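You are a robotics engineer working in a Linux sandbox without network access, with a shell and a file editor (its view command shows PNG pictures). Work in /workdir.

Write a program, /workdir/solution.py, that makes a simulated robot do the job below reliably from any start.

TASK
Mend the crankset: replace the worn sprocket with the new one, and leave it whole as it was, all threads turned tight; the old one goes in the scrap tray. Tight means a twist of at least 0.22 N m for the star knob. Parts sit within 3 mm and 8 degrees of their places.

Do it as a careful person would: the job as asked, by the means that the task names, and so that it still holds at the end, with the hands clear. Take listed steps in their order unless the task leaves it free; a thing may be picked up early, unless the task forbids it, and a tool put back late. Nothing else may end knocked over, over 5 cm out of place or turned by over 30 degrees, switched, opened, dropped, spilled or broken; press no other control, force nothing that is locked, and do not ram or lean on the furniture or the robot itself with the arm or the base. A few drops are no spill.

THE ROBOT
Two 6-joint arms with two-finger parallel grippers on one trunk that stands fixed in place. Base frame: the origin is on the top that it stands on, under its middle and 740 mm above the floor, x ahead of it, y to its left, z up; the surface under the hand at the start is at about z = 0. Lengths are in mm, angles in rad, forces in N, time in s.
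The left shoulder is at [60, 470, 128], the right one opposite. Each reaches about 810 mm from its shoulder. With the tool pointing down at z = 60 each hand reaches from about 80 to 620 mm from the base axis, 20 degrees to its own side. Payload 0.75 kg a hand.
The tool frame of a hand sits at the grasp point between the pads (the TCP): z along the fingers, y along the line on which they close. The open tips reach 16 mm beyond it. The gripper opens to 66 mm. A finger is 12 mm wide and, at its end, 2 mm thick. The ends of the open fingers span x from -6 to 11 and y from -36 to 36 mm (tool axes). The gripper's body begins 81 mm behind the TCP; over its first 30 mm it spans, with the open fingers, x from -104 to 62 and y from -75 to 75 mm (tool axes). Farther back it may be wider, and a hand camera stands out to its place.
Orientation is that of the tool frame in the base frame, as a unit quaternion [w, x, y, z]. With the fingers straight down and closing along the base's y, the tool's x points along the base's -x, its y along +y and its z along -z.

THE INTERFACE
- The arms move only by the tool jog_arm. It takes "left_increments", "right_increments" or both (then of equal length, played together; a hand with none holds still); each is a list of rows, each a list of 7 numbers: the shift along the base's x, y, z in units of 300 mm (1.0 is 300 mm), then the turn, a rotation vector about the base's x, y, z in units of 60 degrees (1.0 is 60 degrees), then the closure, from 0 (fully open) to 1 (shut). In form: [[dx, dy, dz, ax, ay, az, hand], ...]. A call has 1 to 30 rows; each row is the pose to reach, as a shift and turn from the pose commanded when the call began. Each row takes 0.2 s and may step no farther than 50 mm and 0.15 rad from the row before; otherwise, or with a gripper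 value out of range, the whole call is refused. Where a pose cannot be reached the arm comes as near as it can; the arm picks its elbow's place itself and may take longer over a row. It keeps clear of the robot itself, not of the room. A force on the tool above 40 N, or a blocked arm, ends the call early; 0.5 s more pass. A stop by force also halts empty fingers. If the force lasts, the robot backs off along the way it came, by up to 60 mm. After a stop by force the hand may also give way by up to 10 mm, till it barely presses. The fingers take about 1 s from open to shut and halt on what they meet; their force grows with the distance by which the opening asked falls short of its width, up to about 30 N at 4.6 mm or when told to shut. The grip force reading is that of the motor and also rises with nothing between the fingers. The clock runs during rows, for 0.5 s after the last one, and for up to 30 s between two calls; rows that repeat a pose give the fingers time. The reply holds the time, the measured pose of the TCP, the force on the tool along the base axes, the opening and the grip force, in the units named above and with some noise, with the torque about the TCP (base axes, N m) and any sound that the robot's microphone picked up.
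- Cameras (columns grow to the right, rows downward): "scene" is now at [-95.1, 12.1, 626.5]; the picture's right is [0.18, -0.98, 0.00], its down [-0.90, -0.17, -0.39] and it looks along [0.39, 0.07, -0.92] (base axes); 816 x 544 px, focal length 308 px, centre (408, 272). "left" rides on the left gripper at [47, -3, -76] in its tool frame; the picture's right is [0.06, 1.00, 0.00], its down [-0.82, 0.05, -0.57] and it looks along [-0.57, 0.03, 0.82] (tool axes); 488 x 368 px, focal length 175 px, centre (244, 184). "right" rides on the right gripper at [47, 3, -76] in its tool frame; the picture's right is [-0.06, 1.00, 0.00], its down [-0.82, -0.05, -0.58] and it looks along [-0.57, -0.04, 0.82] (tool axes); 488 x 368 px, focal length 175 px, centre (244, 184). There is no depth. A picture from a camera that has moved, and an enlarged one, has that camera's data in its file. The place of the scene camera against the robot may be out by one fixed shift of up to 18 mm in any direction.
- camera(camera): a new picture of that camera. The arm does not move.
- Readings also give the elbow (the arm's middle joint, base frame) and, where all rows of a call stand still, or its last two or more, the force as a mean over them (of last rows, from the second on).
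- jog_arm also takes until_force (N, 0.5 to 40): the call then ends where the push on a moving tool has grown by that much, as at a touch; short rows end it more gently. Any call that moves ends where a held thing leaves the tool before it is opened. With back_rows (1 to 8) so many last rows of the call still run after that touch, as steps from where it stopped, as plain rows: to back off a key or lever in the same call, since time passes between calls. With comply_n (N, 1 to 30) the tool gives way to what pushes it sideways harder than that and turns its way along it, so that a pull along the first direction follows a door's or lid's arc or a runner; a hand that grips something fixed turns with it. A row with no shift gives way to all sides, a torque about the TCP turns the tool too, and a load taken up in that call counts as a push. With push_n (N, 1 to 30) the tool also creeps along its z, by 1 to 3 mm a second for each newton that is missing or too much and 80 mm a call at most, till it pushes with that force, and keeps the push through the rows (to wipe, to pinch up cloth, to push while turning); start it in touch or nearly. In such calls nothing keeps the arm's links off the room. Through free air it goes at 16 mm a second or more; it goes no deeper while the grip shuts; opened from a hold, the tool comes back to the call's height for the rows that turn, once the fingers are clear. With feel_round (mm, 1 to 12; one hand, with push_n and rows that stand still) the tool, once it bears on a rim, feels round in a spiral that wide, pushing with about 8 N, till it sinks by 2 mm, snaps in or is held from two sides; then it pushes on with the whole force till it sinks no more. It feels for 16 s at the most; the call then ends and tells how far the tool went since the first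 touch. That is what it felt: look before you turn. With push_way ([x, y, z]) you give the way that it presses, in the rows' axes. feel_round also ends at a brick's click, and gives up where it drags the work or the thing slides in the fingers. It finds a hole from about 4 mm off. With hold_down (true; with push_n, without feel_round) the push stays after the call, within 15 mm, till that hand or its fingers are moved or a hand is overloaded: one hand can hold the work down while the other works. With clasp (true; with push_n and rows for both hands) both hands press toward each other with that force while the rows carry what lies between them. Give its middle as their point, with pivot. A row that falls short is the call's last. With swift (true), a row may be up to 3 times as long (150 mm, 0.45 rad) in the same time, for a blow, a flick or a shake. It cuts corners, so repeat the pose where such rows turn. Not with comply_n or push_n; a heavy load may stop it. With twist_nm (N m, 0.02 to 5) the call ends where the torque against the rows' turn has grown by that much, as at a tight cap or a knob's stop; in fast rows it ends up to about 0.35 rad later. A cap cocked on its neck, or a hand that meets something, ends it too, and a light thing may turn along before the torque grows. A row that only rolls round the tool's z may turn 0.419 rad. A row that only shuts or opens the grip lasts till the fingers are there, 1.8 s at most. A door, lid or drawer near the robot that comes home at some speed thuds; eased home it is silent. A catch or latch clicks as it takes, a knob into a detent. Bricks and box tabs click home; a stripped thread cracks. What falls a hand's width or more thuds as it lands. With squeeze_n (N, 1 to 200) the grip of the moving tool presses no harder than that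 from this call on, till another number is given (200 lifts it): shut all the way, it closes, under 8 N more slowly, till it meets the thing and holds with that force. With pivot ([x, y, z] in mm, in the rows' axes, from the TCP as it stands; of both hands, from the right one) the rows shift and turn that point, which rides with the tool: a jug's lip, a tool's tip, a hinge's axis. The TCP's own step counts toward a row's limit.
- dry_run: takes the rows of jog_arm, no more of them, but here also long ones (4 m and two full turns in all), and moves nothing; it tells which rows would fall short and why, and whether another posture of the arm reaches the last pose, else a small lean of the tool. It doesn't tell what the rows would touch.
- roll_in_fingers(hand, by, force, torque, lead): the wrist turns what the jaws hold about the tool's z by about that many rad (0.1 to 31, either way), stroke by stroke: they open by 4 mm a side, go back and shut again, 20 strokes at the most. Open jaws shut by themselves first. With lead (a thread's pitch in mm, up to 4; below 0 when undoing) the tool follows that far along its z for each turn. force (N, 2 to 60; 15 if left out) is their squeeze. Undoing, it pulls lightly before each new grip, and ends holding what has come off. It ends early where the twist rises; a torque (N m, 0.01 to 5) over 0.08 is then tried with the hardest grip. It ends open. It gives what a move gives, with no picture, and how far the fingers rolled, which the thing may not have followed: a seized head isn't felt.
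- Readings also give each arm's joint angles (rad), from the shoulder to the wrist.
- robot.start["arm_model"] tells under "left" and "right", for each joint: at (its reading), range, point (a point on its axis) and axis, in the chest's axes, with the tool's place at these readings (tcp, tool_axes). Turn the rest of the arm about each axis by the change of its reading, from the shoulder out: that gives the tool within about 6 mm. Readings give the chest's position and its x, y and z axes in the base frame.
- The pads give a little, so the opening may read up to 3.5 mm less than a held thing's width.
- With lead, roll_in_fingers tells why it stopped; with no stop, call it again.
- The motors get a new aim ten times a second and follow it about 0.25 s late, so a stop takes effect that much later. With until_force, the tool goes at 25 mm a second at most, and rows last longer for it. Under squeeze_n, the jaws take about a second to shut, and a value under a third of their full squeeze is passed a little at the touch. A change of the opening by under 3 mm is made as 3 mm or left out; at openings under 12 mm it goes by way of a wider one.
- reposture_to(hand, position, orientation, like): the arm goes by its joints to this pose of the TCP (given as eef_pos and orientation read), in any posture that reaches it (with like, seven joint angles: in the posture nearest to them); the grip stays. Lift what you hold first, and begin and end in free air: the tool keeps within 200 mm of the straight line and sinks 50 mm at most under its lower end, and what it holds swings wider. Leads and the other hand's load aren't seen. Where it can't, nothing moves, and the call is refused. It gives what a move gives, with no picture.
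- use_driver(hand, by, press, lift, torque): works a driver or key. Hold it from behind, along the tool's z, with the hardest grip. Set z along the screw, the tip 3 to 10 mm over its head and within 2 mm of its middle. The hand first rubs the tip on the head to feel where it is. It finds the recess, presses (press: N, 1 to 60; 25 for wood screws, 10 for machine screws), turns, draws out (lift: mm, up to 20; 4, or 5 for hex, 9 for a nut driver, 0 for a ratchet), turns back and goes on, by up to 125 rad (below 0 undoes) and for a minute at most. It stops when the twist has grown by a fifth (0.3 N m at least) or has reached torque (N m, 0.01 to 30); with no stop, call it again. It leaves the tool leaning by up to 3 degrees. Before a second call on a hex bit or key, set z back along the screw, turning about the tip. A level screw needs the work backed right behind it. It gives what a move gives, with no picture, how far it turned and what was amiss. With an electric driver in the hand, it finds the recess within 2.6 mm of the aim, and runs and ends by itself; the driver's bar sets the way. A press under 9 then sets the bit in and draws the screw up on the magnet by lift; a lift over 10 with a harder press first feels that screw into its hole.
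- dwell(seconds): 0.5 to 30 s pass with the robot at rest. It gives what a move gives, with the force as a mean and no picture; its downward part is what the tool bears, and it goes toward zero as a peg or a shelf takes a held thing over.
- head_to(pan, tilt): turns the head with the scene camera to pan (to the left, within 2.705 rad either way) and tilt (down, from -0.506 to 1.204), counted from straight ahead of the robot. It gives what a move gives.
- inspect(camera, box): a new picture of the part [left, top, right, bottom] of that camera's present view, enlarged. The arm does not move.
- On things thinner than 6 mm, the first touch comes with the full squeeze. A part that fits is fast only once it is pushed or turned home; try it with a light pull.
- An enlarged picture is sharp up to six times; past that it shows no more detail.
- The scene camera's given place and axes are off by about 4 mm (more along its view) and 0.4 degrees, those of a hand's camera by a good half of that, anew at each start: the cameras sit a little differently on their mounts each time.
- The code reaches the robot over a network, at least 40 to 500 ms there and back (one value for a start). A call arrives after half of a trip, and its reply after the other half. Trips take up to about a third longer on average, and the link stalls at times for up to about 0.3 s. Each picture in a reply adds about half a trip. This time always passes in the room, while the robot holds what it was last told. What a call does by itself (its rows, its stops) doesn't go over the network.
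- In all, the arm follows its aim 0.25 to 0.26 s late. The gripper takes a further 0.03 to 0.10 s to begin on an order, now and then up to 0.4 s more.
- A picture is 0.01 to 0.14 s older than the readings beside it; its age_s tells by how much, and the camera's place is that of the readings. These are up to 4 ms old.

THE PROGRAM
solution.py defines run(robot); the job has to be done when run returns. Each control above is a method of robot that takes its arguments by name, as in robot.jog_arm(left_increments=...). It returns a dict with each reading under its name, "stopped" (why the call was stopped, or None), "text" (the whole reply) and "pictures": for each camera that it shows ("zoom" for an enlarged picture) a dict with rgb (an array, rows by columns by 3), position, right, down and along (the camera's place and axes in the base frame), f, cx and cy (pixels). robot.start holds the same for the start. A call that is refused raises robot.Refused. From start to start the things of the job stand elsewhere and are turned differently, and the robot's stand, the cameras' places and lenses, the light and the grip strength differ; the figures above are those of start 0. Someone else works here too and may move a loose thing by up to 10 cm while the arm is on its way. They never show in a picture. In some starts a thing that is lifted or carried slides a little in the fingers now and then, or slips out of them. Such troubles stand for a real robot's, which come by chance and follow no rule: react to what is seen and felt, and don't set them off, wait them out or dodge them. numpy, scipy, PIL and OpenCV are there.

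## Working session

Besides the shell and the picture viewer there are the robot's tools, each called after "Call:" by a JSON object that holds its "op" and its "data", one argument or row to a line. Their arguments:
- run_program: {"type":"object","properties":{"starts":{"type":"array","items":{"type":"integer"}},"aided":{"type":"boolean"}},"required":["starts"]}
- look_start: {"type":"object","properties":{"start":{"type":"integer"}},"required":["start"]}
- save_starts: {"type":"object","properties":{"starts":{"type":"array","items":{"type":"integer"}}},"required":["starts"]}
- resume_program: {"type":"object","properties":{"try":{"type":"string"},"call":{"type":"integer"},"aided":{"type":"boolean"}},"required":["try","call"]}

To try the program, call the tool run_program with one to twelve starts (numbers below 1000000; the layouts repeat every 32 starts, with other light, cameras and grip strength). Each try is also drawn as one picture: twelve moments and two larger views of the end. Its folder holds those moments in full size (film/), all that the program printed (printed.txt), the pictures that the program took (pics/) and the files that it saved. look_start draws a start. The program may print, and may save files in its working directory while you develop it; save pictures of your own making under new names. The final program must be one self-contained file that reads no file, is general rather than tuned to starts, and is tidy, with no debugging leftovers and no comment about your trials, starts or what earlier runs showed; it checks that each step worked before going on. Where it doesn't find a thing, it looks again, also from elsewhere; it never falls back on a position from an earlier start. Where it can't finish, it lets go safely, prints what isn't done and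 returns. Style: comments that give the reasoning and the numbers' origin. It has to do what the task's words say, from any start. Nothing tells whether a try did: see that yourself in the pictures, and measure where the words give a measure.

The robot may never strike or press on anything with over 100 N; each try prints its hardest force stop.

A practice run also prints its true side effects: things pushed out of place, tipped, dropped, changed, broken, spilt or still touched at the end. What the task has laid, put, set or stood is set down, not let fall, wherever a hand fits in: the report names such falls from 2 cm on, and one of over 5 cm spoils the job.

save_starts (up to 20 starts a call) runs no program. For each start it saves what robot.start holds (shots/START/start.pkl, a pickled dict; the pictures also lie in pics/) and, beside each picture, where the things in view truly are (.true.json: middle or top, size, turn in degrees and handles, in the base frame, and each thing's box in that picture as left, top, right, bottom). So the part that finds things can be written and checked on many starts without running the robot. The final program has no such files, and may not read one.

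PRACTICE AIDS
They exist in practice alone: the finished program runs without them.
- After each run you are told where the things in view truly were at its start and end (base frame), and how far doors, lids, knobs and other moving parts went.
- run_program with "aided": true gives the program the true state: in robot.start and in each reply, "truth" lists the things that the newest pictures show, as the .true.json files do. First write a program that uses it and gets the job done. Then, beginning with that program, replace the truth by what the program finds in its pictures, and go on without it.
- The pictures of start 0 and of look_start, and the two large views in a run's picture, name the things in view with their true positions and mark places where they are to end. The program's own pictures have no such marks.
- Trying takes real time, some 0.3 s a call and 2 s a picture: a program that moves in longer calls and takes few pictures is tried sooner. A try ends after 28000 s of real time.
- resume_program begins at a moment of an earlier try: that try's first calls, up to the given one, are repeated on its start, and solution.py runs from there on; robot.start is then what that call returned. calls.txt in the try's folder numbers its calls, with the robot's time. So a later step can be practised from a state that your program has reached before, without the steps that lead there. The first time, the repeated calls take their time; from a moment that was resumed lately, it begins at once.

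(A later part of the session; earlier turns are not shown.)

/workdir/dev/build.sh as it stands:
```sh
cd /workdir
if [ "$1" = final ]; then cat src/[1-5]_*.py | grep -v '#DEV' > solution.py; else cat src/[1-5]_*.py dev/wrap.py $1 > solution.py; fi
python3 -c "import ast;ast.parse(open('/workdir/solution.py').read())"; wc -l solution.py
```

```bash
cd /workdir; sed -n 471,903p src/5_job.py
```

```text
        for attempt in range(12):
            in_reach = arm.reaches(apply(part.pose, part.grip), z=80 if alone else 115)
            hold = in_reach and self.hold_for(arm, part)
            if not hold:
                if alone:
                    return
                self.hand_over(self.other(arm), part)
                continue
            H = part.pose @ pose(part.grip) @ hold.hand
            if not arm.calibrated:
                part.pose = self.calibrate(arm, part.outline, part.pose, 30, arm.over(H, 80))
                if not arm.calibrated:
                    self.find(part)
                continue
            if not arm.aim_known:
                self.withdraw(arm)
            arm.closure, yaw = 1 - (part.width + 20) / 66, yaw_of(part.pose)
            self.travel(arm, H @ APPROACH)
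            if not self.locate(arm, part):
                if attempt % 2:             # it may be there, but lie otherwise than it seemed from afar
                    part.posture = part.postures[0]
                    self.spot(part, arm.look(), arm.look)
                else:
                    self.find(part)
                continue
            turn = yaw - yaw_of(part.pose)  # the new fit may be any of the turns that look alike
            part.pose = part.pose @ pose(yaw=turn - wrap(turn, part.period))
            goal = part.pose @ pose(part.grip, yaw=part.round * wrap(turn, part.period)) @ hold.hand
            if apart(goal, H) > 6:          # the hold was chosen for another place
                continue
            arm.reach(goal @ pose([0, 0, -28]), within=1.5)
            arm.reach(goal, step=6, free=False)
            if norm((goal - arm.hand())[:3, 3]) > 7 or not self.grasp(arm, part):
                arm.open(part.width + 20)
                arm.rise(45)
                continue
            if part.pose[2, 3] < DISC / 2 and tilt_of(part.pose) < PROPPED:
                part.spot = pose([*part.pose[:2, 3], 0], yaw=yaw_of(goal if part.round else part.pose))
            arm.rise(25, step=6)
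            self.step_aside(arm)
            if not hold.then:
                return
            arm.rise(60 if part is self.crank else 20)      # room for it to swing upright
            arm.in_hand, part.posture = arm.in_hand @ hold.change, hold.then
            self.park(arm, self.free_spot(arm, part))
        raise GiveUp(f"the {part.name} could not be picked up")

    def hand_over(self, arm, part):
        """Lay a part where both arms reach it. If this arm cannot take it either, look for it anew."""
        self.survey()
        self.pick_up(arm, part, alone=True)
        if arm.part:
            self.park(arm, self.free_spot(arm, part, between=True))
            self.survey()
        else:
            self.find(part)

    def set_down(self, arm, spot, place, early=10):
        """Lower the held part onto a spot till it bears, and let go unless it bore too `early`."""
        part = arm.part
        self.travel(arm, raised(arm.placing(spot), 25))
        if tilt_of(arm.hand()) > np.pi - 0.25:      # the outlines are those seen from above
            self.measure_grip(arm)
        H = arm.placing(spot)
        arm.reach(raised(H, 7), within=2, step=6, free=False)
        gently = part is self.crank or place == "tray"      # if pressed, the one tips and the other skids
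        arm.lower(raised(H, -1 if gently else -6), push=5)
        if arm.held()[2, 3] > spot[2, 3] + early:
            note("EARLY", arm.held()[:3, 3])  #DEV
            arm.rise(30)
            return False
        self.release(arm, place)
        part.pose = level(part.pose, spot[2, 3])
        if not self.locate(arm, part):
            self.find(part)
        return True

    def park(self, arm, spot):
        for early in (10, 10, 22):          # if it bears early everywhere, it hangs low in the fingers
            if self.set_down(arm, spot, "bench", early):
                return
            self.survey()
            spot = self.free_spot(arm, arm.part, between=arm.part is self.worn)
        raise GiveUp(f"the {arm.part.name} could not be set down")

    # --------------------------------------------------------- off and onto the shaft

    def take_off(self, part):
        """Draw the topmost part up off the shaft."""
        if part is self.knob:
            return self.unscrew_knob()
        arm = self.main
        H = self.stand @ downward(part.grip + [0, 0, part.pose[2, 3]], 0)
        for higher in (2, 5, 0):            # rather too high than on the next part down
            arm.closure = 1 - (part.width + 20) / 66
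            self.travel(arm, at_height(H, 160))
            self.sight_stand(arm)
            arm.reach(raised(H, 25), within=1.5)
            arm.reach(raised(H, higher), within=0.5, step=6, free=False)
            if self.grasp(arm, part):
                return arm.move(at_height(H, STUD_TOP + 14 + part.grip[2]), step=4, free=False)
            arm.open(part.width + 20)
        arm.rise(45)
        self.find(part)                     # it was not on the shaft after all
        self.pick_up(arm, part)

    def lined_up(self, z, yaw=0.0):
        """The hand's pose that holds its part in line with the shaft, the underside at height z."""
        arm = self.main
        turn = yaw_of(arm.held()) - yaw_of(arm.hand()) + yaw
        if arm.part is not self.knob:       # the hole is square
            turn -= wrap(turn, arm.part.period)
        return self.stand @ pose([0, 0, z], yaw=turn) @ inv(arm.in_hand)

    def bring_over_stud(self, yaw=0.0):
        """Hold the part just over the stud and measure it there; tell if it is still well held."""
        arm = self.main
        self.travel(arm, self.lined_up(STUD_TOP + 22, yaw))
        if not (self.measure_grip(arm) and arm.holds_well()):
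            return False
        arm.reach(self.lined_up(STUD_TOP + 6, yaw), within=1.2)
        if arm.part is not self.new:        # a sprocket hides the stand
            self.sight_stand(arm)
        return self.measure_grip(arm)

    def wiggle(self, H, size):
        """While pressing, lead the hole once round a circle of `size` mm and rock it about its axis."""
        arm, path = self.main, []
        hole, base = arm.in_hand[:3, 3], arm.joints_for(at_height(H, arm.hand()[2, 3] - 2), arm.q)
        for a in np.arange(11) * np.pi / 5:
            aside = apply(H, hole)[:2] + size * np.array([np.cos(a), np.sin(a)])
            path.append(arm.sideways(base + LAST_JOINT * 0.035 * size * np.sin(2.5 * a), aside, hole))
        arm.follow(path + [base], free=False)
        note("    wiggle", size, dev_err(arm.hand(), H), arm.force.round())  #DEV

    def put_on(self, part):
        """Slide the held part down the square shaft; if it gets to its seat, let go and say so."""
        arm = self.main
        for _ in range(2):
            if not self.bring_over_stud():
                break
            arm.reach(self.lined_up(STUD_TOP + 3), within=0.8)
            arm.reach(self.lined_up(SHOULDER + 2.5), within=0.3, step=3, free=False)
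            sizes = [0.5, 0.9, 1.3, 1.8, 2.4]
            while not arm.lower(self.lined_up(SHOULDER - 6)) and sizes:
                self.wiggle(self.lined_up(SHOULDER), sizes.pop(0))
            if part is self.crank:          # it may have tipped in the fingers and stayed on top
                self.measure_grip(arm)
            if arm.held()[2, 3] < SHOULDER - 2:
                for _ in range(3):
                    if not arm.lower(self.lined_up(part.seat + 2), push=6):
                        self.wiggle(self.lined_up(part.seat), 0.7)
                arm.lower(self.lined_up(part.seat - (1 if part is self.crank else 3)))
                if part is self.crank:
                    self.measure_grip(arm)
                note("  seated", arm.held()[2, 3] - part.seat)  #DEV
                if arm.held()[2, 3] < part.seat + SEATED:
                    self.release(arm, "shaft")
                    return True
            note("AGAIN", part.name)  #DEV
            arm.rise(STUD_TOP + 14 - arm.held()[2, 3], step=4)
        return False

    # ------------------------------------------------------------------------ knob

    def knob_window(self):
        """The middle of the wrist's strokes, turned away from pole and card."""
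        middles = np.array([0, 0.25, -0.25, 0.5, -0.5])
        yaws = yaw_of(self.stand) + middles[:, None] + np.linspace(-0.5, 0.5, 9) * STROKE
        xy = self.stand[:2, 3]
        room = self.room(without=self.knob).clearance(self.main.shape(KNOB_OPENING), xy, yaws, 180)
        return middles[(np.minimum(room, 20) - 1000 * ~self.main.reaches(xy, yaws)).min(1).argmax()]

    def on_knob(self, yaw):
        """The hand's pose on the knob, which stands the higher the less of its thread is engaged."""
        rise = np.clip(STROKES - self.engaged, 0, STROKES) * PITCH * STROKE / (2 * np.pi)
        return self.stand @ downward(self.knob.grip + [0, 0, self.knob.seat + rise], yaw)

    def regrip_knob(self, yaw):
        """Open, turn the wrist back to where a stroke begins, and shut again."""
        arm, H = self.main, self.on_knob(yaw)
        if arm.closure == 1:
            arm.open(KNOB_OPENING)
            arm.roll(wrap(yaw_of(H) - yaw_of(arm.hand())), 0.38)
        if apart(arm.hand(), H) > 1.3 or abs(arm.hand()[2, 3] - H[2, 3]) > 2:
            arm.reach(H, within=0.8, step=6)
        arm.shut()
        if not self.knob.fills(arm.gap):
            raise Lost

    def comes_up(self):
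        """Pull on the knob with about 12 N. If the thread holds it, ease off again."""
        arm = self.main
        aim, z = arm.aim, arm.hand()[2, 3]
        arm.rise(4, step=2)
        note("    pull", (arm.hand()[2, 3] - z).round(1), arm.force.round())  #DEV
        if arm.hand()[2, 3] - z > 2:
            return True
        arm.send([aim])
        return False

    def unscrew_knob(self):
        arm, knob, self.tightened = self.main, self.knob, False
        yaw = self.knob_window() - STROKE / 2
        arm.closure = 1 - KNOB_OPENING / 66
        self.travel(arm, raised(self.on_knob(yaw), 45))
        arm.reach(raised(self.on_knob(yaw), 28), within=1.5)
        while self.engaged > -STROKES:
            self.regrip_knob(yaw)
            arm.roll(STROKE)
            self.engaged -= 1
            note("  undo", self.engaged, arm.gap, dev_err(arm.hand(), self.on_knob(yaw))[:5], arm.force.round(), arm.twist)  #DEV
            # Once it may be free it is not let go before a pull has shown that it still holds.
            if self.engaged < 6 and self.comes_up():
                self.engaged, knob.pose = 0, pose(arm.hand()[:3, 3] - knob.grip)
                if not self.grasp(arm, knob):
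                    raise Lost
                return arm.rise(16, step=4)
        raise GiveUp("the star knob did not come off")

    def start_thread(self, yaw):
        """Set the held knob on the stud and give it a stroke under a light push; tell if it took."""
        arm = self.main
        for _ in range(4):
            if not self.bring_over_stud(yaw):
                break
            arm.reach(self.lined_up(STUD_TOP + 2.5, yaw), within=0.3, step=3, free=False)
            arm.lower(self.lined_up(self.knob.seat, yaw))
            self.wiggle(self.lined_up(STUD_TOP, yaw), 0.8)
            base, hole = arm.joints_for(raised(arm.hand(), -2), arm.q), arm.in_hand[:3, 3]
            arm.follow([arm.sideways(base - a * LAST_JOINT, self.stand[:2, 3], hole)
                        for a in np.linspace(0, STROKE, 17)], free=False)
            note("  started", arm.held()[:3, 3] - self.stand[:3, 3], arm.force.round(), arm.twist)  #DEV
            if not self.comes_up():
                self.engaged = 1
                self.seated(self.knob)
                return True
            note("AGAIN knob")  #DEV
            arm.rise(15, step=4)
        return False

    def screw_on_knob(self):
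        """Screw the held knob on and tighten it; tell whether it is on."""
        arm, yaw = self.main, self.knob_window() + STROKE / 2
        if not self.start_thread(yaw):
            return False
        running, twist = [], 0              # readings of mere friction; the most twist beyond it
        while twist < TIGHT:
            if self.engaged > 2 * STROKES:
                raise GiveUp("the star knob did not come tight")
            self.regrip_knob(yaw)
            turned = 0
            while turned < STROKE - 0.01 and twist < TIGHT:
                # On its seat the twist grows by up to 6 N m per rad, so near it the steps are small.
                step = STROKE if self.engaged < STROKES - 2 else STROKE / 21 if twist < 0.12 else 0.03
                arm.roll(-step)
                turned += step
                if step == STROKE:
                    running.append(arm.twist)
                twist = max(twist, arm.twist - min(np.median(running), 0.3))
                note("  tighten", self.engaged, round(turned, 2), arm.gap, arm.force.round(), arm.twist, ((arm.aim - arm.q)[5] * 1e3).round(1))  #DEV
            self.engaged += 1
        note("  TIGHT", self.engaged - 1 + round(turned / STROKE, 1), arm.twist, np.median(running))  #DEV
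        # A knob that binds early sits askew in its thread, or on a stack that is too high.
        self.tightened = self.engaged > STROKES - 3
        arm.open(KNOB_OPENING)
        arm.rise(45)
        return True

    # ----------------------------------------------------------------------- steps
    # A step starts from wherever its part is, and tells whether it has been seen to succeed.

    def remove(self, part):
        if part.place == "shaft":
            self.survey()
            part.spot = self.parking_spot(part)
            self.take_off(part)
            self.park(self.main, part.spot)
        elif part.posture is not part.upright or apart(part.pose, part.spot) > 20:      # it has fallen
            self.shift(part)
        return True

    def shift(self, part):
        self.survey()
        self.pick_up(self.main, part)
        self.park(self.main, self.free_spot(self.main, part, between=part is self.worn))
        return True

    def make_room(self, part, other):
        """Put in the steps to shift the other away. If that is the mounted crank, the part itself
        is shifted while the crank is off."""
        if other.place == "bench":
            self.steps[:0] = [(self.shift, other)]
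        else:
            above = [top for top in (self.knob, self.crank) if top.place == "shaft"]
            self.steps[:0] = [*product([self.remove], above), (self.shift, part),
                              *product([self.fit], above[::-1])]
        self.freed.append({part, other})
        note("CRAMPED", part.name, other.name)  #DEV

    def is_home(self, part):
        return (part.place == "shaft" and part.pose[2, 3] - self.stand[2, 3] < part.seat + SEATED
                and (part is not self.knob or self.tightened))

    def fit(self, part):
        if self.is_home(part):
            return True
        if part.place == "shaft":
            self.take_off(part)
        else:
            self.pick_up(self.main, part)
        if self.screw_on_knob() if part is self.knob else self.put_on(part):
            self.find_on_shaft(part)
        else:
            self.park(self.main, part.spot)     # a new grip from the bench holds it straight again
        if self.is_home(part):
            self.seated(part)
        return self.is_home(part)

    def check_tray(self, arm, yaw, place=(-25, 0, 90)):
        """Measure the tray from a place over it; tell whether it stood where it was thought to."""
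        tray, before = self.tray, level(self.tray.pose)
        self.travel(arm, pose(before[:3, 3], yaw=yaw) @ downward(place, 0))
        view = arm.look(past_load=True)
        view.keep_red()
        T = search(view, tray.outline, tray.turns(before, 0.4), 60)
        T, quality = refine(view, tray.outline, T, [20, 20, 8, 0.05, 0.05, 0.1], level(T), widest=24)
        note("  locate", tray.name, T[:3, 3], dev_err(T, before), round(quality, 2), dev_true(tray))  #DEV
        if quality < 0.75:                  # two of its sides also match in a wrong place
            self.survey()
            return False
        tray.pose = T
        return apart(T, before) < 15

    def scrap(self, part):
        self.survey()
        arm = max(self.arms, key=lambda arm: arm.ceiling(self.tray.pose[:2, 3]))
        self.pick_up(arm, part)
        yaw = self.tray_yaw(arm)
        for _ in range(4):                  # the last look is with the sprocket 12 mm over the rim
            if self.check_tray(arm, yaw) and self.check_tray(arm, yaw, (-8, 0, 66)):
                break
        if not self.set_down(arm, pose(apply(self.tray.pose, (0, 0, TRAY_FLOOR)), yaw=yaw), "tray"):
            self.park(arm, part.spot)
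            return False
        self.check_tray(arm, yaw)
        if apart(part.pose, self.tray.pose) > 45:       # in a corner it is 30 mm off the middle
            self.find(part)
        return part.place == "tray"

    def tray_yaw(self, arm):
        xy = self.tray.pose[:2, 3]
        yaws = yaw_of(self.tray.pose) + np.arange(4) * np.pi / 2
        room = self.room().clearance(arm.shape(66), xy, yaws, 90)
        score = np.minimum(room, 40) - 4 * abs(wrap(yaws - yaw_of(arm.hand())))
        return yaws[(score - 1000 * ~arm.reaches(xy, yaws, spare=0.2)).argmax()]

    def recover(self, part):
        """The part has slipped from the fingers: back off and see where it went."""
        arm = next((arm for arm in self.arms if arm.part), self.main)
        note("LOST", part.name, arm.hand()[:3, 3])  #DEV
        near_shaft = arm is self.main and apart(arm.hand(), self.stand) < part.grip[0] + 60
        arm.open(part.width + 20)
        arm.rise(45)
        part.posture = part.upright
        if not arm.aim_known:
            self.withdraw(arm)
        if not (near_shaft and self.find_on_shaft(part)):
            part.posture = part.postures[0]
            self.find(part)

    def prepare(self):
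        """Find everything, and calibrate the arm at the crankset on it."""
        self.find_crankset()
        self.main, self.helper = sorted(self.arms, key=lambda arm: -arm.ceiling(self.stand[:2, 3]))
        self.survey()
        for z in (178, 200, 225):
            above = self.stand @ downward([0, 0, z], 0)
            stand = self.calibrate(self.main, stand_outline(self.stack()), self.stand, 120, above)
            if self.main.calibrated:
                break
        else:
            raise GiveUp("the hand's camera did not find the crankset")
        shift = (stand - self.stand)[:3, 3]
        self.scene_shift += shift
        self.stand = stand
        for part in self.parts:
            if part.place == "shaft":
                self.seated(part)
            elif part.pose is None:
                self.find(part)
            else:
                part.pose = pose(shift) @ part.pose

    def work(self):
        self.prepare()
        attempts = 0
        while self.steps:
            (step, part), attempts = self.steps[0], attempts + 1
            if attempts > 7:
                raise GiveUp(f"seven attempts to {step.__name__} the {part.name} failed")
            note("==", step.__name__, part.name)  #DEV
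            try:
                if step(part):
                    self.steps, attempts = self.steps[1:], 0
            except Lost:
                self.recover(part)
            except Cramped as cramped:
                self.make_room(*cramped.args)

    def clear_hands(self):
        """Set down what is still held, and take the hands away."""
        for arm in self.arms:
            try:
                if arm.part:
                    self.park(arm, arm.part.spot)
                if arm.closure == 1:
                    arm.open(KNOB_OPENING)
                self.withdraw(arm)
            except (GiveUp, Lost, self.robot.Refused) as reason:
                print(f"The {arm.side} hand could not be cleared: {reason!r}")


def run(robot):
    job = Job(robot)
    try:
        job.work()
        print("The new sprocket is on, the star knob is tight and the worn one is in the tray.")
    except Exception as reason:             # whatever it was, the hands must still let go safely
        not_done = "; ".join(f"{step.__name__} the {part.name}" for step, part in job.steps)
        print(f"Stopped: {reason}. Not done: {not_done}.")
        note(traceback.format_exc())  #DEV
    job.clear_hands()
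```

```bash
cd /workdir; rm -rf src_v47; cp -r src src_v47; bash dev/build.sh; cat dev/s.py | head -40
```

```text
2052 solution.py
import sys,glob,re,numpy as np
def nums(s): return [float(x) for x in re.findall(r'-?\d+\.?\d*',s)]
def short(l):
    l=re.sub(r' +',' ',l.strip()).replace('[ ','[').replace(' ]',']').replace('. ',' ').replace('.]',']').replace('.0,',',').replace(' sprocket','').replace('star ','')
    return l[:135]
for d in sorted(glob.glob(f'/workdir/runs/{int(sys.argv[1]):03d}_*'),key=lambda d:int(d.split('start')[1])):
    if len(sys.argv)>2 and d.split('start')[1] not in sys.argv[2:]: continue
    print('##',d.split('/')[-1]); steps=set(); wig=[]; best=None
    for l in open(d+'/out.txt'):
        w=l.split()
        if len(w)<2: continue
        k=w[1]; br=re.findall(r'\[([^\]]*)\]',l); show=False
        if k!='wiggle' and k!='lower' and wig:
            if len(wig)>1: print('  ',wig[0],'wiggles',len(wig),cur)
            wig=[]
        if k!='spot' and best: print('  ',short(best[1])); best=None
        if k=='==':
            cur=' '.join(w[2:]); show=cur in steps; steps.add(cur)
        elif k=='wiggle': wig.append(w[0])
        elif k=='TIGHT': show=not 17.5<float(w[2])<18.8
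        elif 'left the tool' in l: pass
        elif k.isupper() or 'Traceback' in l or 'Error' in l: show=True
        elif k=='grip':
            e=np.array(nums(br[0])); q=nums(l.split(']')[2])[0]
            show=q<0.6 or abs(e[:3]).max()>5.5 or abs(e[3:5]).max()>7
        elif k=='locate':
            e=np.array(nums(br[1])); q=nums(l.split(']')[2])[0]
            show=q<0.6 or abs(e[:2]).max()>(16 if 'tray' in l else 10) or abs(e[2])>(9 if 'tray' in l else 5)
        elif k=='shaft':
            e=np.array(nums(br[0])); q=nums(l.split(']')[1])[0]; show=q<0.65 or abs(e[:3]).max()>(4.5 if 'crank' in l else 2)
        elif k=='stand':
            e=np.array(nums(br[0])); q=nums(l.split(']')[1])[0]; show=q<0.68 or abs(e[:3]).max()>1.5
        elif k in('crankset','sighting'): show=float(w[-1])<0.66
        elif k=='spot' and w[2]!='for':
            if int(w[0])>12 and (best is None or float(w[-1])>best[0]): best=(float(w[-1]),l)
        elif k=='spot': show=min(float(w[-3])+4,float(w[-4]))<7
        elif k=='travel': show=float(w[-2])<5
        elif k=='grasp': show=float(w[-1])<5 or 'ODD' in l
        elif k=='reach': e=np.array(nums(br[0])); show=not -8<e[2]<4 or abs(e[:2]).max()>2.5
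        if show: print('  ',short(l))
```

Call:
{"op": "run_program", "data": {
  "starts": [145,146,147,148,149,150,151,152,153,154,155,156],
  "aided": true
}}

```text
start 145: the program ran to its end; ended at 896 s after 566 calls; force stops 0; side effects: none; picture: runs/048_start145/film.png
truly, at the start (base frame, mm): new sprocket middle [139.0, -41.0, 11.0], turned -119.0 degrees; shaft spacer middle [150.0, -240.0, 80.0], turned -90.0 degrees; crank arm middle [102.0, -240.0, 122.0], turned -180.0 degrees; star knob middle [150.0, -240.0, 119.0], turned -90.0 degrees; worn sprocket middle [150.0, -240.0, 61.0], turned -90.0 degrees; scrap tray top [130.0, 160.0, 4.0], turned -90.0 degrees; leaflet middle [428.0, -170.0, 133.0], turned -91.0 degrees; sealed grease tub middle [520.0, -520.0, 30.0], turned -103.0 degrees
truly, at the end (base frame, mm): new sprocket middle [150.0, -240.0, 61.0], turned -180.0 degrees; shaft spacer middle [150.0, -240.0, 80.0], turned -90.0 degrees; crank arm middle [102.0, -239.0, 122.0], turned 178.0 degrees; star knob middle [150.0, -240.0, 119.0], turned 24.0 degrees; worn sprocket middle [130.0, 160.0, 15.0], turned -120.0 degrees; scrap tray top [130.0, 160.0, 4.0], turned -90.0 degrees; sealed grease tub middle [520.0, -520.0, 30.0], turned -103.0 degrees; leaflet middle [428.0, -170.0, 133.0], turned -91.0 degrees
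The new sprocket is on, the star knob is tight and the worn one is in the tray.
calls 567 time 895.7 cpu 27

start 146: the program ran to its end; ended at 1041 s after 639 calls; force stops 0; side effects: none; picture: runs/048_start146/film.png
truly, at the start (base frame, mm): new sprocket middle [162.0, 35.0, 11.0], turned 159.0 degrees; shaft spacer middle [50.0, 240.0, 80.0], turned 90.0 degrees; crank arm middle [98.0, 240.0, 122.0], turned 0.0 degrees; star knob middle [50.0, 240.0, 119.0], turned 90.0 degrees; worn sprocket middle [50.0, 240.0, 61.0], turned 90.0 degrees; scrap tray top [70.0, -160.0, 4.0], turned 90.0 degrees
truly, at the end (base frame, mm): new sprocket middle [50.0, 240.0, 61.0], turned 0.0 degrees; shaft spacer middle [50.0, 240.0, 80.0], turned 90.0 degrees; crank arm middle [98.0, 239.0, 122.0], turned -2.0 degrees; star knob middle [50.0, 240.0, 119.0], turned 167.0 degrees; worn sprocket middle [69.0, -160.0, 15.0], turned 1.0 degrees; scrap tray top [70.0, -160.0, 4.0], turned 90.0 degrees
The new sprocket is on, the star knob is tight and the worn one is in the tray.
calls 640 time 1041.2 cpu 31

start 147: the program ran to its end; ended at 1032 s after 584 calls; force stops 0; side effects: none; picture: runs/048_start147/film.png
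truly, at the start (base frame, mm): new sprocket middle [189.0, 8.0, 11.0], turned -146.0 degrees; shaft spacer middle [50.0, 240.0, 80.0], turned 90.0 degrees; crank arm middle [98.0, 240.0, 122.0], turned 0.0 degrees; star knob middle [50.0, 240.0, 119.0], turned 90.0 degrees; worn sprocket middle [50.0, 240.0, 61.0], turned 90.0 degrees; scrap tray top [70.0, -160.0, 4.0], turned 90.0 degrees
truly, at the end (base frame, mm): new sprocket middle [50.0, 240.0, 61.0], turned -180.0 degrees; shaft spacer middle [50.0, 240.0, 80.0], turned 0.0 degrees; crank arm middle [98.0, 238.0, 122.0], turned -2.0 degrees; star knob middle [50.0, 240.0, 119.0], turned -165.0 degrees; worn sprocket middle [68.0, -160.0, 15.0], turned 89.0 degrees; scrap tray top [70.0, -160.0, 4.0], turned 90.0 degrees
The new sprocket is on, the star knob is tight and the worn one is in the tray.
calls 585 time 1031.7 cpu 29

start 148: the program ran to its end; ended at 1142 s after 683 calls; force stops 0; side effects: none; picture: runs/048_start148/film.png
truly, at the start (base frame, mm): new sprocket middle [270.0, 16.0, 11.0], turned -78.0 degrees; shaft spacer middle [150.0, 140.0, 80.0], turned 90.0 degrees; crank arm middle [198.0, 140.0, 122.0], turned 0.0 degrees; star knob middle [150.0, 140.0, 119.0], turned 90.0 degrees; worn sprocket middle [150.0, 140.0, 61.0], turned 90.0 degrees; scrap tray top [247.0, -156.0, 4.0], turned -178.0 degrees; scrap tray middle [247.0, -156.0, 16.0], turned -178.0 degrees
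truly, at the end (base frame, mm): new sprocket middle [150.0, 140.0, 61.0], turned -90.0 degrees; shaft spacer middle [150.0, 140.0, 80.0], turned 0.0 degrees; crank arm middle [198.0, 140.0, 122.0], turned -1.0 degrees; star knob middle [150.0, 140.0, 119.0], turned -148.0 degrees; worn sprocket middle [247.0, -155.0, 15.0], turned 78.0 degrees; scrap tray top [247.0, -156.0, 4.0], turned -178.0 degrees; scrap tray middle [247.0, -156.0, 16.0], turned -178.0 degrees
The new sprocket is on, the star knob is tight and the worn one is in the tray.
calls 684 time 1141.5 cpu 87

start 149: the program ran to its end; ended at 1080 s after 621 calls; force stops 0; side effects: none; picture: runs/048_start149/film.png
truly, at the start (base frame, mm): new sprocket middle [14.0, -177.0, 11.0], turned -138.0 degrees; shaft spacer middle [150.0, -140.0, 80.0], turned -90.0 degrees; crank arm middle [102.0, -140.0, 122.0], turned -180.0 degrees; star knob middle [150.0, -140.0, 119.0], turned -90.0 degrees; worn sprocket middle [150.0, -140.0, 61.0], turned -90.0 degrees; scrap tray top [130.0, 260.0, 4.0], turned -90.0 degrees; sealed grease tub middle [520.0, -420.0, 30.0], turned -103.0 degrees; scrap tray middle [130.0, 260.0, 16.0], turned -90.0 degrees
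truly, at the end (base frame, mm): new sprocket middle [150.0, -140.0, 61.0], turned -90.0 degrees; shaft spacer middle [150.0, -140.0, 80.0], turned -90.0 degrees; crank arm middle [102.0, -138.0, 122.0], turned 178.0 degrees; star knob middle [150.0, -140.0, 119.0], turned -47.0 degrees; worn sprocket middle [132.0, 260.0, 15.0], turned -90.0 degrees; scrap tray top [130.0, 260.0, 4.0], turned -90.0 degrees; sealed grease tub middle [520.0, -420.0, 30.0], turned -103.0 degrees; scrap tray middle [130.0, 260.0, 16.0], turned -90.0 degrees
The new sprocket is on, the star knob is tight and the worn one is in the tray.
calls 622 time 1079.7 cpu 29

start 150: the program ran to its end; ended at 1074 s after 575 calls; force stops 0; side effects: none; picture: runs/048_start150/film.png
truly, at the start (base frame, mm): new sprocket middle [175.0, 262.0, 11.0], turned 28.0 degrees; shaft spacer middle [50.0, 140.0, 80.0], turned 90.0 degrees; crank arm middle [98.0, 140.0, 122.0], turned 0.0 degrees; star knob middle [50.0, 140.0, 119.0], turned 90.0 degrees; worn sprocket middle [50.0, 140.0, 61.0], turned 90.0 degrees; scrap tray top [70.0, -260.0, 4.0], turned 90.0 degrees; scrap tray middle [70.0, -260.0, 16.0], turned 90.0 degrees
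truly, at the end (base frame, mm): new sprocket middle [50.0, 140.0, 61.0], turned 0.0 degrees; shaft spacer middle [50.0, 140.0, 80.0], turned 90.0 degrees; crank arm middle [98.0, 139.0, 122.0], turned -1.0 degrees; star knob middle [50.0, 140.0, 119.0], turned 164.0 degrees; worn sprocket middle [67.0, -262.0, 15.0], turned 91.0 degrees; scrap tray top [70.0, -260.0, 4.0], turned 90.0 degrees; scrap tray middle [70.0, -260.0, 16.0], turned 90.0 degrees
The new sprocket is on, the star knob is tight and the worn one is in the tray.
calls 576 time 1074.0 cpu 38

start 151: the program ran to its end; ended at 1104 s after 625 calls; force stops 0; side effects: none; picture: runs/048_start151/film.png
truly, at the start (base frame, mm): new sprocket middle [199.0, 68.0, 11.0], turned 108.0 degrees; shaft spacer middle [50.0, 240.0, 80.0], turned 90.0 degrees; crank arm middle [98.0, 240.0, 122.0], turned 0.0 degrees; star knob middle [50.0, 240.0, 119.0], turned 90.0 degrees; worn sprocket middle [50.0, 240.0, 61.0], turned 90.0 degrees; scrap tray top [70.0, -160.0, 4.0], turned 90.0 degrees
truly, at the end (base frame, mm): new sprocket middle [50.0, 240.0, 61.0], turned 90.0 degrees; shaft spacer middle [50.0, 240.0, 80.0], turned 90.0 degrees; crank arm middle [98.0, 239.0, 122.0], turned -1.0 degrees; star knob middle [50.0, 240.0, 119.0], turned 141.0 degrees; worn sprocket middle [69.0, -157.0, 15.0], turned 61.0 degrees; scrap tray top [70.0, -160.0, 4.0], turned 90.0 degrees
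The new sprocket is on, the star knob is tight and the worn one is in the tray.
calls 626 time 1103.7 cpu 36

start 152: the program ran to its end; ended at 1114 s after 652 calls; force stops 0; side effects: none; picture: runs/048_start152/film.png
truly, at the start (base frame, mm): new sprocket middle [121.0, 117.0, 11.0], turned -93.0 degrees; shaft spacer middle [0.0, 240.0, 80.0], turned 90.0 degrees; crank arm middle [48.0, 240.0, 122.0], turned 0.0 degrees; star knob middle [0.0, 240.0, 119.0], turned 90.0 degrees; worn sprocket middle [0.0, 240.0, 61.0], turned 90.0 degrees; scrap tray top [20.0, -160.0, 4.0], turned 90.0 degrees
truly, at the end (base frame, mm): new sprocket middle [0.0, 240.0, 61.0], turned -90.0 degrees; shaft spacer middle [0.0, 240.0, 80.0], turned 0.0 degrees; crank arm middle [48.0, 240.0, 122.0], turned -1.0 degrees; star knob middle [0.0, 240.0, 119.0], turned 165.0 degrees; worn sprocket middle [18.0, -160.0, 15.0], turned 91.0 degrees; scrap tray top [20.0, -160.0, 4.0], turned 90.0 degrees
The new sprocket is on, the star knob is tight and the worn one is in the tray.
calls 653 time 1113.8 cpu 35

start 153: the program ran to its end; ended at 1181 s after 599 calls; force stops 0; side effects: none; picture: runs/048_start153/film.png
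truly, at the start (base frame, mm): new sprocket middle [138.0, 18.0, 11.0], turned 79.0 degrees; shaft spacer middle [0.0, 190.0, 80.0], turned 90.0 degrees; crank arm middle [48.0, 190.0, 122.0], turned 0.0 degrees; star knob middle [0.0, 190.0, 119.0], turned 90.0 degrees; worn sprocket middle [0.0, 190.0, 61.0], turned 90.0 degrees; scrap tray top [20.0, -210.0, 4.0], turned 90.0 degrees
truly, at the end (base frame, mm): new sprocket middle [0.0, 190.0, 61.0], turned 90.0 degrees; shaft spacer middle [0.0, 190.0, 80.0], turned 90.0 degrees; crank arm middle [48.0, 188.0, 122.0], turned -2.0 degrees; star knob middle [0.0, 190.0, 119.0], turned -178.0 degrees; worn sprocket middle [17.0, -209.0, 15.0], turned 0.0 degrees; scrap tray top [20.0, -210.0, 4.0], turned 90.0 degrees
The new sprocket is on, the star knob is tight and the worn one is in the tray.
calls 600 time 1180.6 cpu 28

start 154: the program ran to its end; ended at 826 s after 544 calls; force stops 0; side effects: none; picture: runs/048_start154/film.png
truly, at the start (base frame, mm): new sprocket middle [141.0, 72.0, 11.0], turned 4.0 degrees; shaft spacer middle [50.0, 240.0, 80.0], turned 90.0 degrees; crank arm middle [98.0, 240.0, 122.0], turned 0.0 degrees; star knob middle [50.0, 240.0, 119.0], turned 90.0 degrees; worn sprocket middle [50.0, 240.0, 61.0], turned 90.0 degrees; scrap tray top [70.0, -160.0, 4.0], turned 90.0 degrees
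truly, at the end (base frame, mm): new sprocket middle [50.0, 240.0, 61.0], turned 0.0 degrees; shaft spacer middle [50.0, 240.0, 80.0], turned 90.0 degrees; crank arm middle [98.0, 238.0, 122.0], turned -2.0 degrees; star knob middle [50.0, 240.0, 119.0], turned -162.0 degrees; worn sprocket middle [68.0, -161.0, 15.0], turned 89.0 degrees; scrap tray top [70.0, -160.0, 4.0], turned 90.0 degrees
The new sprocket is on, the star knob is tight and the worn one is in the tray.
calls 545 time 825.7 cpu 26

start 155: the program ran to its end; ended at 925 s after 605 calls; force stops 0; side effects: none; picture: runs/048_start155/film.png
truly, at the start (base frame, mm): new sprocket middle [146.0, 124.0, 11.0], turned -66.0 degrees; shaft spacer middle [0.0, 140.0, 80.0], turned 90.0 degrees; crank arm middle [48.0, 140.0, 122.0], turned 0.0 degrees; star knob middle [0.0, 140.0, 119.0], turned 90.0 degrees; worn sprocket middle [0.0, 140.0, 61.0], turned 90.0 degrees; scrap tray top [20.0, -260.0, 4.0], turned 90.0 degrees
truly, at the end (base frame, mm): new sprocket middle [0.0, 140.0, 61.0], turned -90.0 degrees; shaft spacer middle [0.0, 140.0, 80.0], turned 90.0 degrees; crank arm middle [48.0, 138.0, 122.0], turned -2.0 degrees; star knob middle [0.0, 140.0, 119.0], turned -164.0 degrees; worn sprocket middle [18.0, -260.0, 15.0], turned 89.0 degrees; scrap tray top [20.0, -260.0, 4.0], turned 90.0 degrees
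The new sprocket is on, the star knob is tight and the worn one is in the tray.
calls 606 time 924.6 cpu 26

start 156: the program ran to its end; ended at 965 s after 553 calls; force stops 0; side effects: none; picture: runs/048_start156/film.png
truly, at the start (base frame, mm): new sprocket middle [133.0, 59.0, 11.0], turned 43.0 degrees; shaft spacer middle [50.0, 190.0, 80.0], turned 90.0 degrees; crank arm middle [98.0, 190.0, 122.0], turned 0.0 degrees; star knob middle [50.0, 190.0, 119.0], turned 90.0 degrees; worn sprocket middle [50.0, 190.0, 61.0], turned 90.0 degrees; scrap tray top [70.0, -210.0, 4.0], turned 90.0 degrees
truly, at the end (base frame, mm): new sprocket middle [50.0, 190.0, 61.0], turned 0.0 degrees; shaft spacer middle [50.0, 190.0, 80.0], turned 90.0 degrees; crank arm middle [98.0, 189.0, 122.0], turned -2.0 degrees; star knob middle [50.0, 190.0, 119.0], turned -178.0 degrees; worn sprocket middle [68.0, -209.0, 15.0], turned 89.0 degrees; scrap tray top [70.0, -210.0, 4.0], turned 90.0 degrees
The new sprocket is on, the star knob is tight and the worn one is in the tray.
calls 554 time 964.7 cpu 37
```

```bash
cd /workdir; python3 dev/s.py 48 | head -120
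```

```text
## 048_start145
## 048_start146
   243 LOST new [170.6 35.5 138.4]
   253 spot new 0 [170.3 38.8 -4.2] -22.0 0.97
   253 == fit new
   305 wiggles 2 fit new sprocket
## 048_start147
   235 locate new [187.3 3.8 0.9] [2.6 -6 1.8 0.3 -0.1 -42.3] 0.23 T[209, -14, 11.0],-145,0
   239 spot new 0 [205.5 -12 -3.8] 35.0 0.91
   565 ASIDE [6 6] -2.0
## 048_start148
   171 LOST crank [205.2 139.1 134.8]
   173 SOUND heard: thud
   181 shaft crank [0.3 1.8 -11 3.6 -1.6 -2.1] 0.43 T[262, 208, 13.0],-95,88
   184 spot crank 86 [268.8 156.3 -3] -7.0 0.74
   188 == remove crank
   191 grasp ODD 38 0 room 39.0
   374 LOST spacer [235.3 256.8 47.5]
   383 spot spacer 0 [237.7 258.7 -1.7] 2.0 0.9
   383 == fit spacer
## 048_start149
   423 AGAIN knob
## 048_start150
## 048_start151
   224 SOUND heard: thud
   224 LOST worn [91.8 107.5 148.5]
   234 spot worn 14 [80 151.3 6.5] -92.0 0.99
   234 == remove worn
   249 ASIDE [6 -18] -10.0
   254 grip worn [-0.2 0.5 -6.2 0.2 -0.3 -2.7] [-0.3 0.1 28.2] 0.67 31.0 T[114, -13, 27.0],12,2
   296 wiggles 2 fit new sprocket
   381 wiggles 2 fit crank
   603 ASIDE [6 0] 4.0
## 048_start152
   289 locate spacer [16.8 126 1.6] [-22.9 12.5 0.6 -0 -0 21.2] 0.04 T[-14, 78, 9.0],87,0
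   293 spot spacer 0 [-13.7 79 -1.3] -3.0 0.72
   297 CRAMPED spacer crank
   326 == fit spacer
   328 grasp ODD 32 36 room 5.0
   354 STOPPED None ["left hand out of reach, approached as far as the arm can: row 4 (row 4: the arm would meet the robot's body; short b
   355 STOPPED None ["left hand out of reach, approached as far as the arm can: row 1 (row 1: the arm would meet the robot's body; short b
## 048_start153
## 048_start154
## 048_start155
   594 reach 5 [0.1 -3 0.3 -1.1 -0.2 -0.2] [-0 -1 -2]
## 048_start156
   235 locate worn [201.6 -55.7 -5.6] [0.5 0.6 -5.6 0.3 0.5 0.2] 0.81 T[197, -58, 11.0],90,0
```

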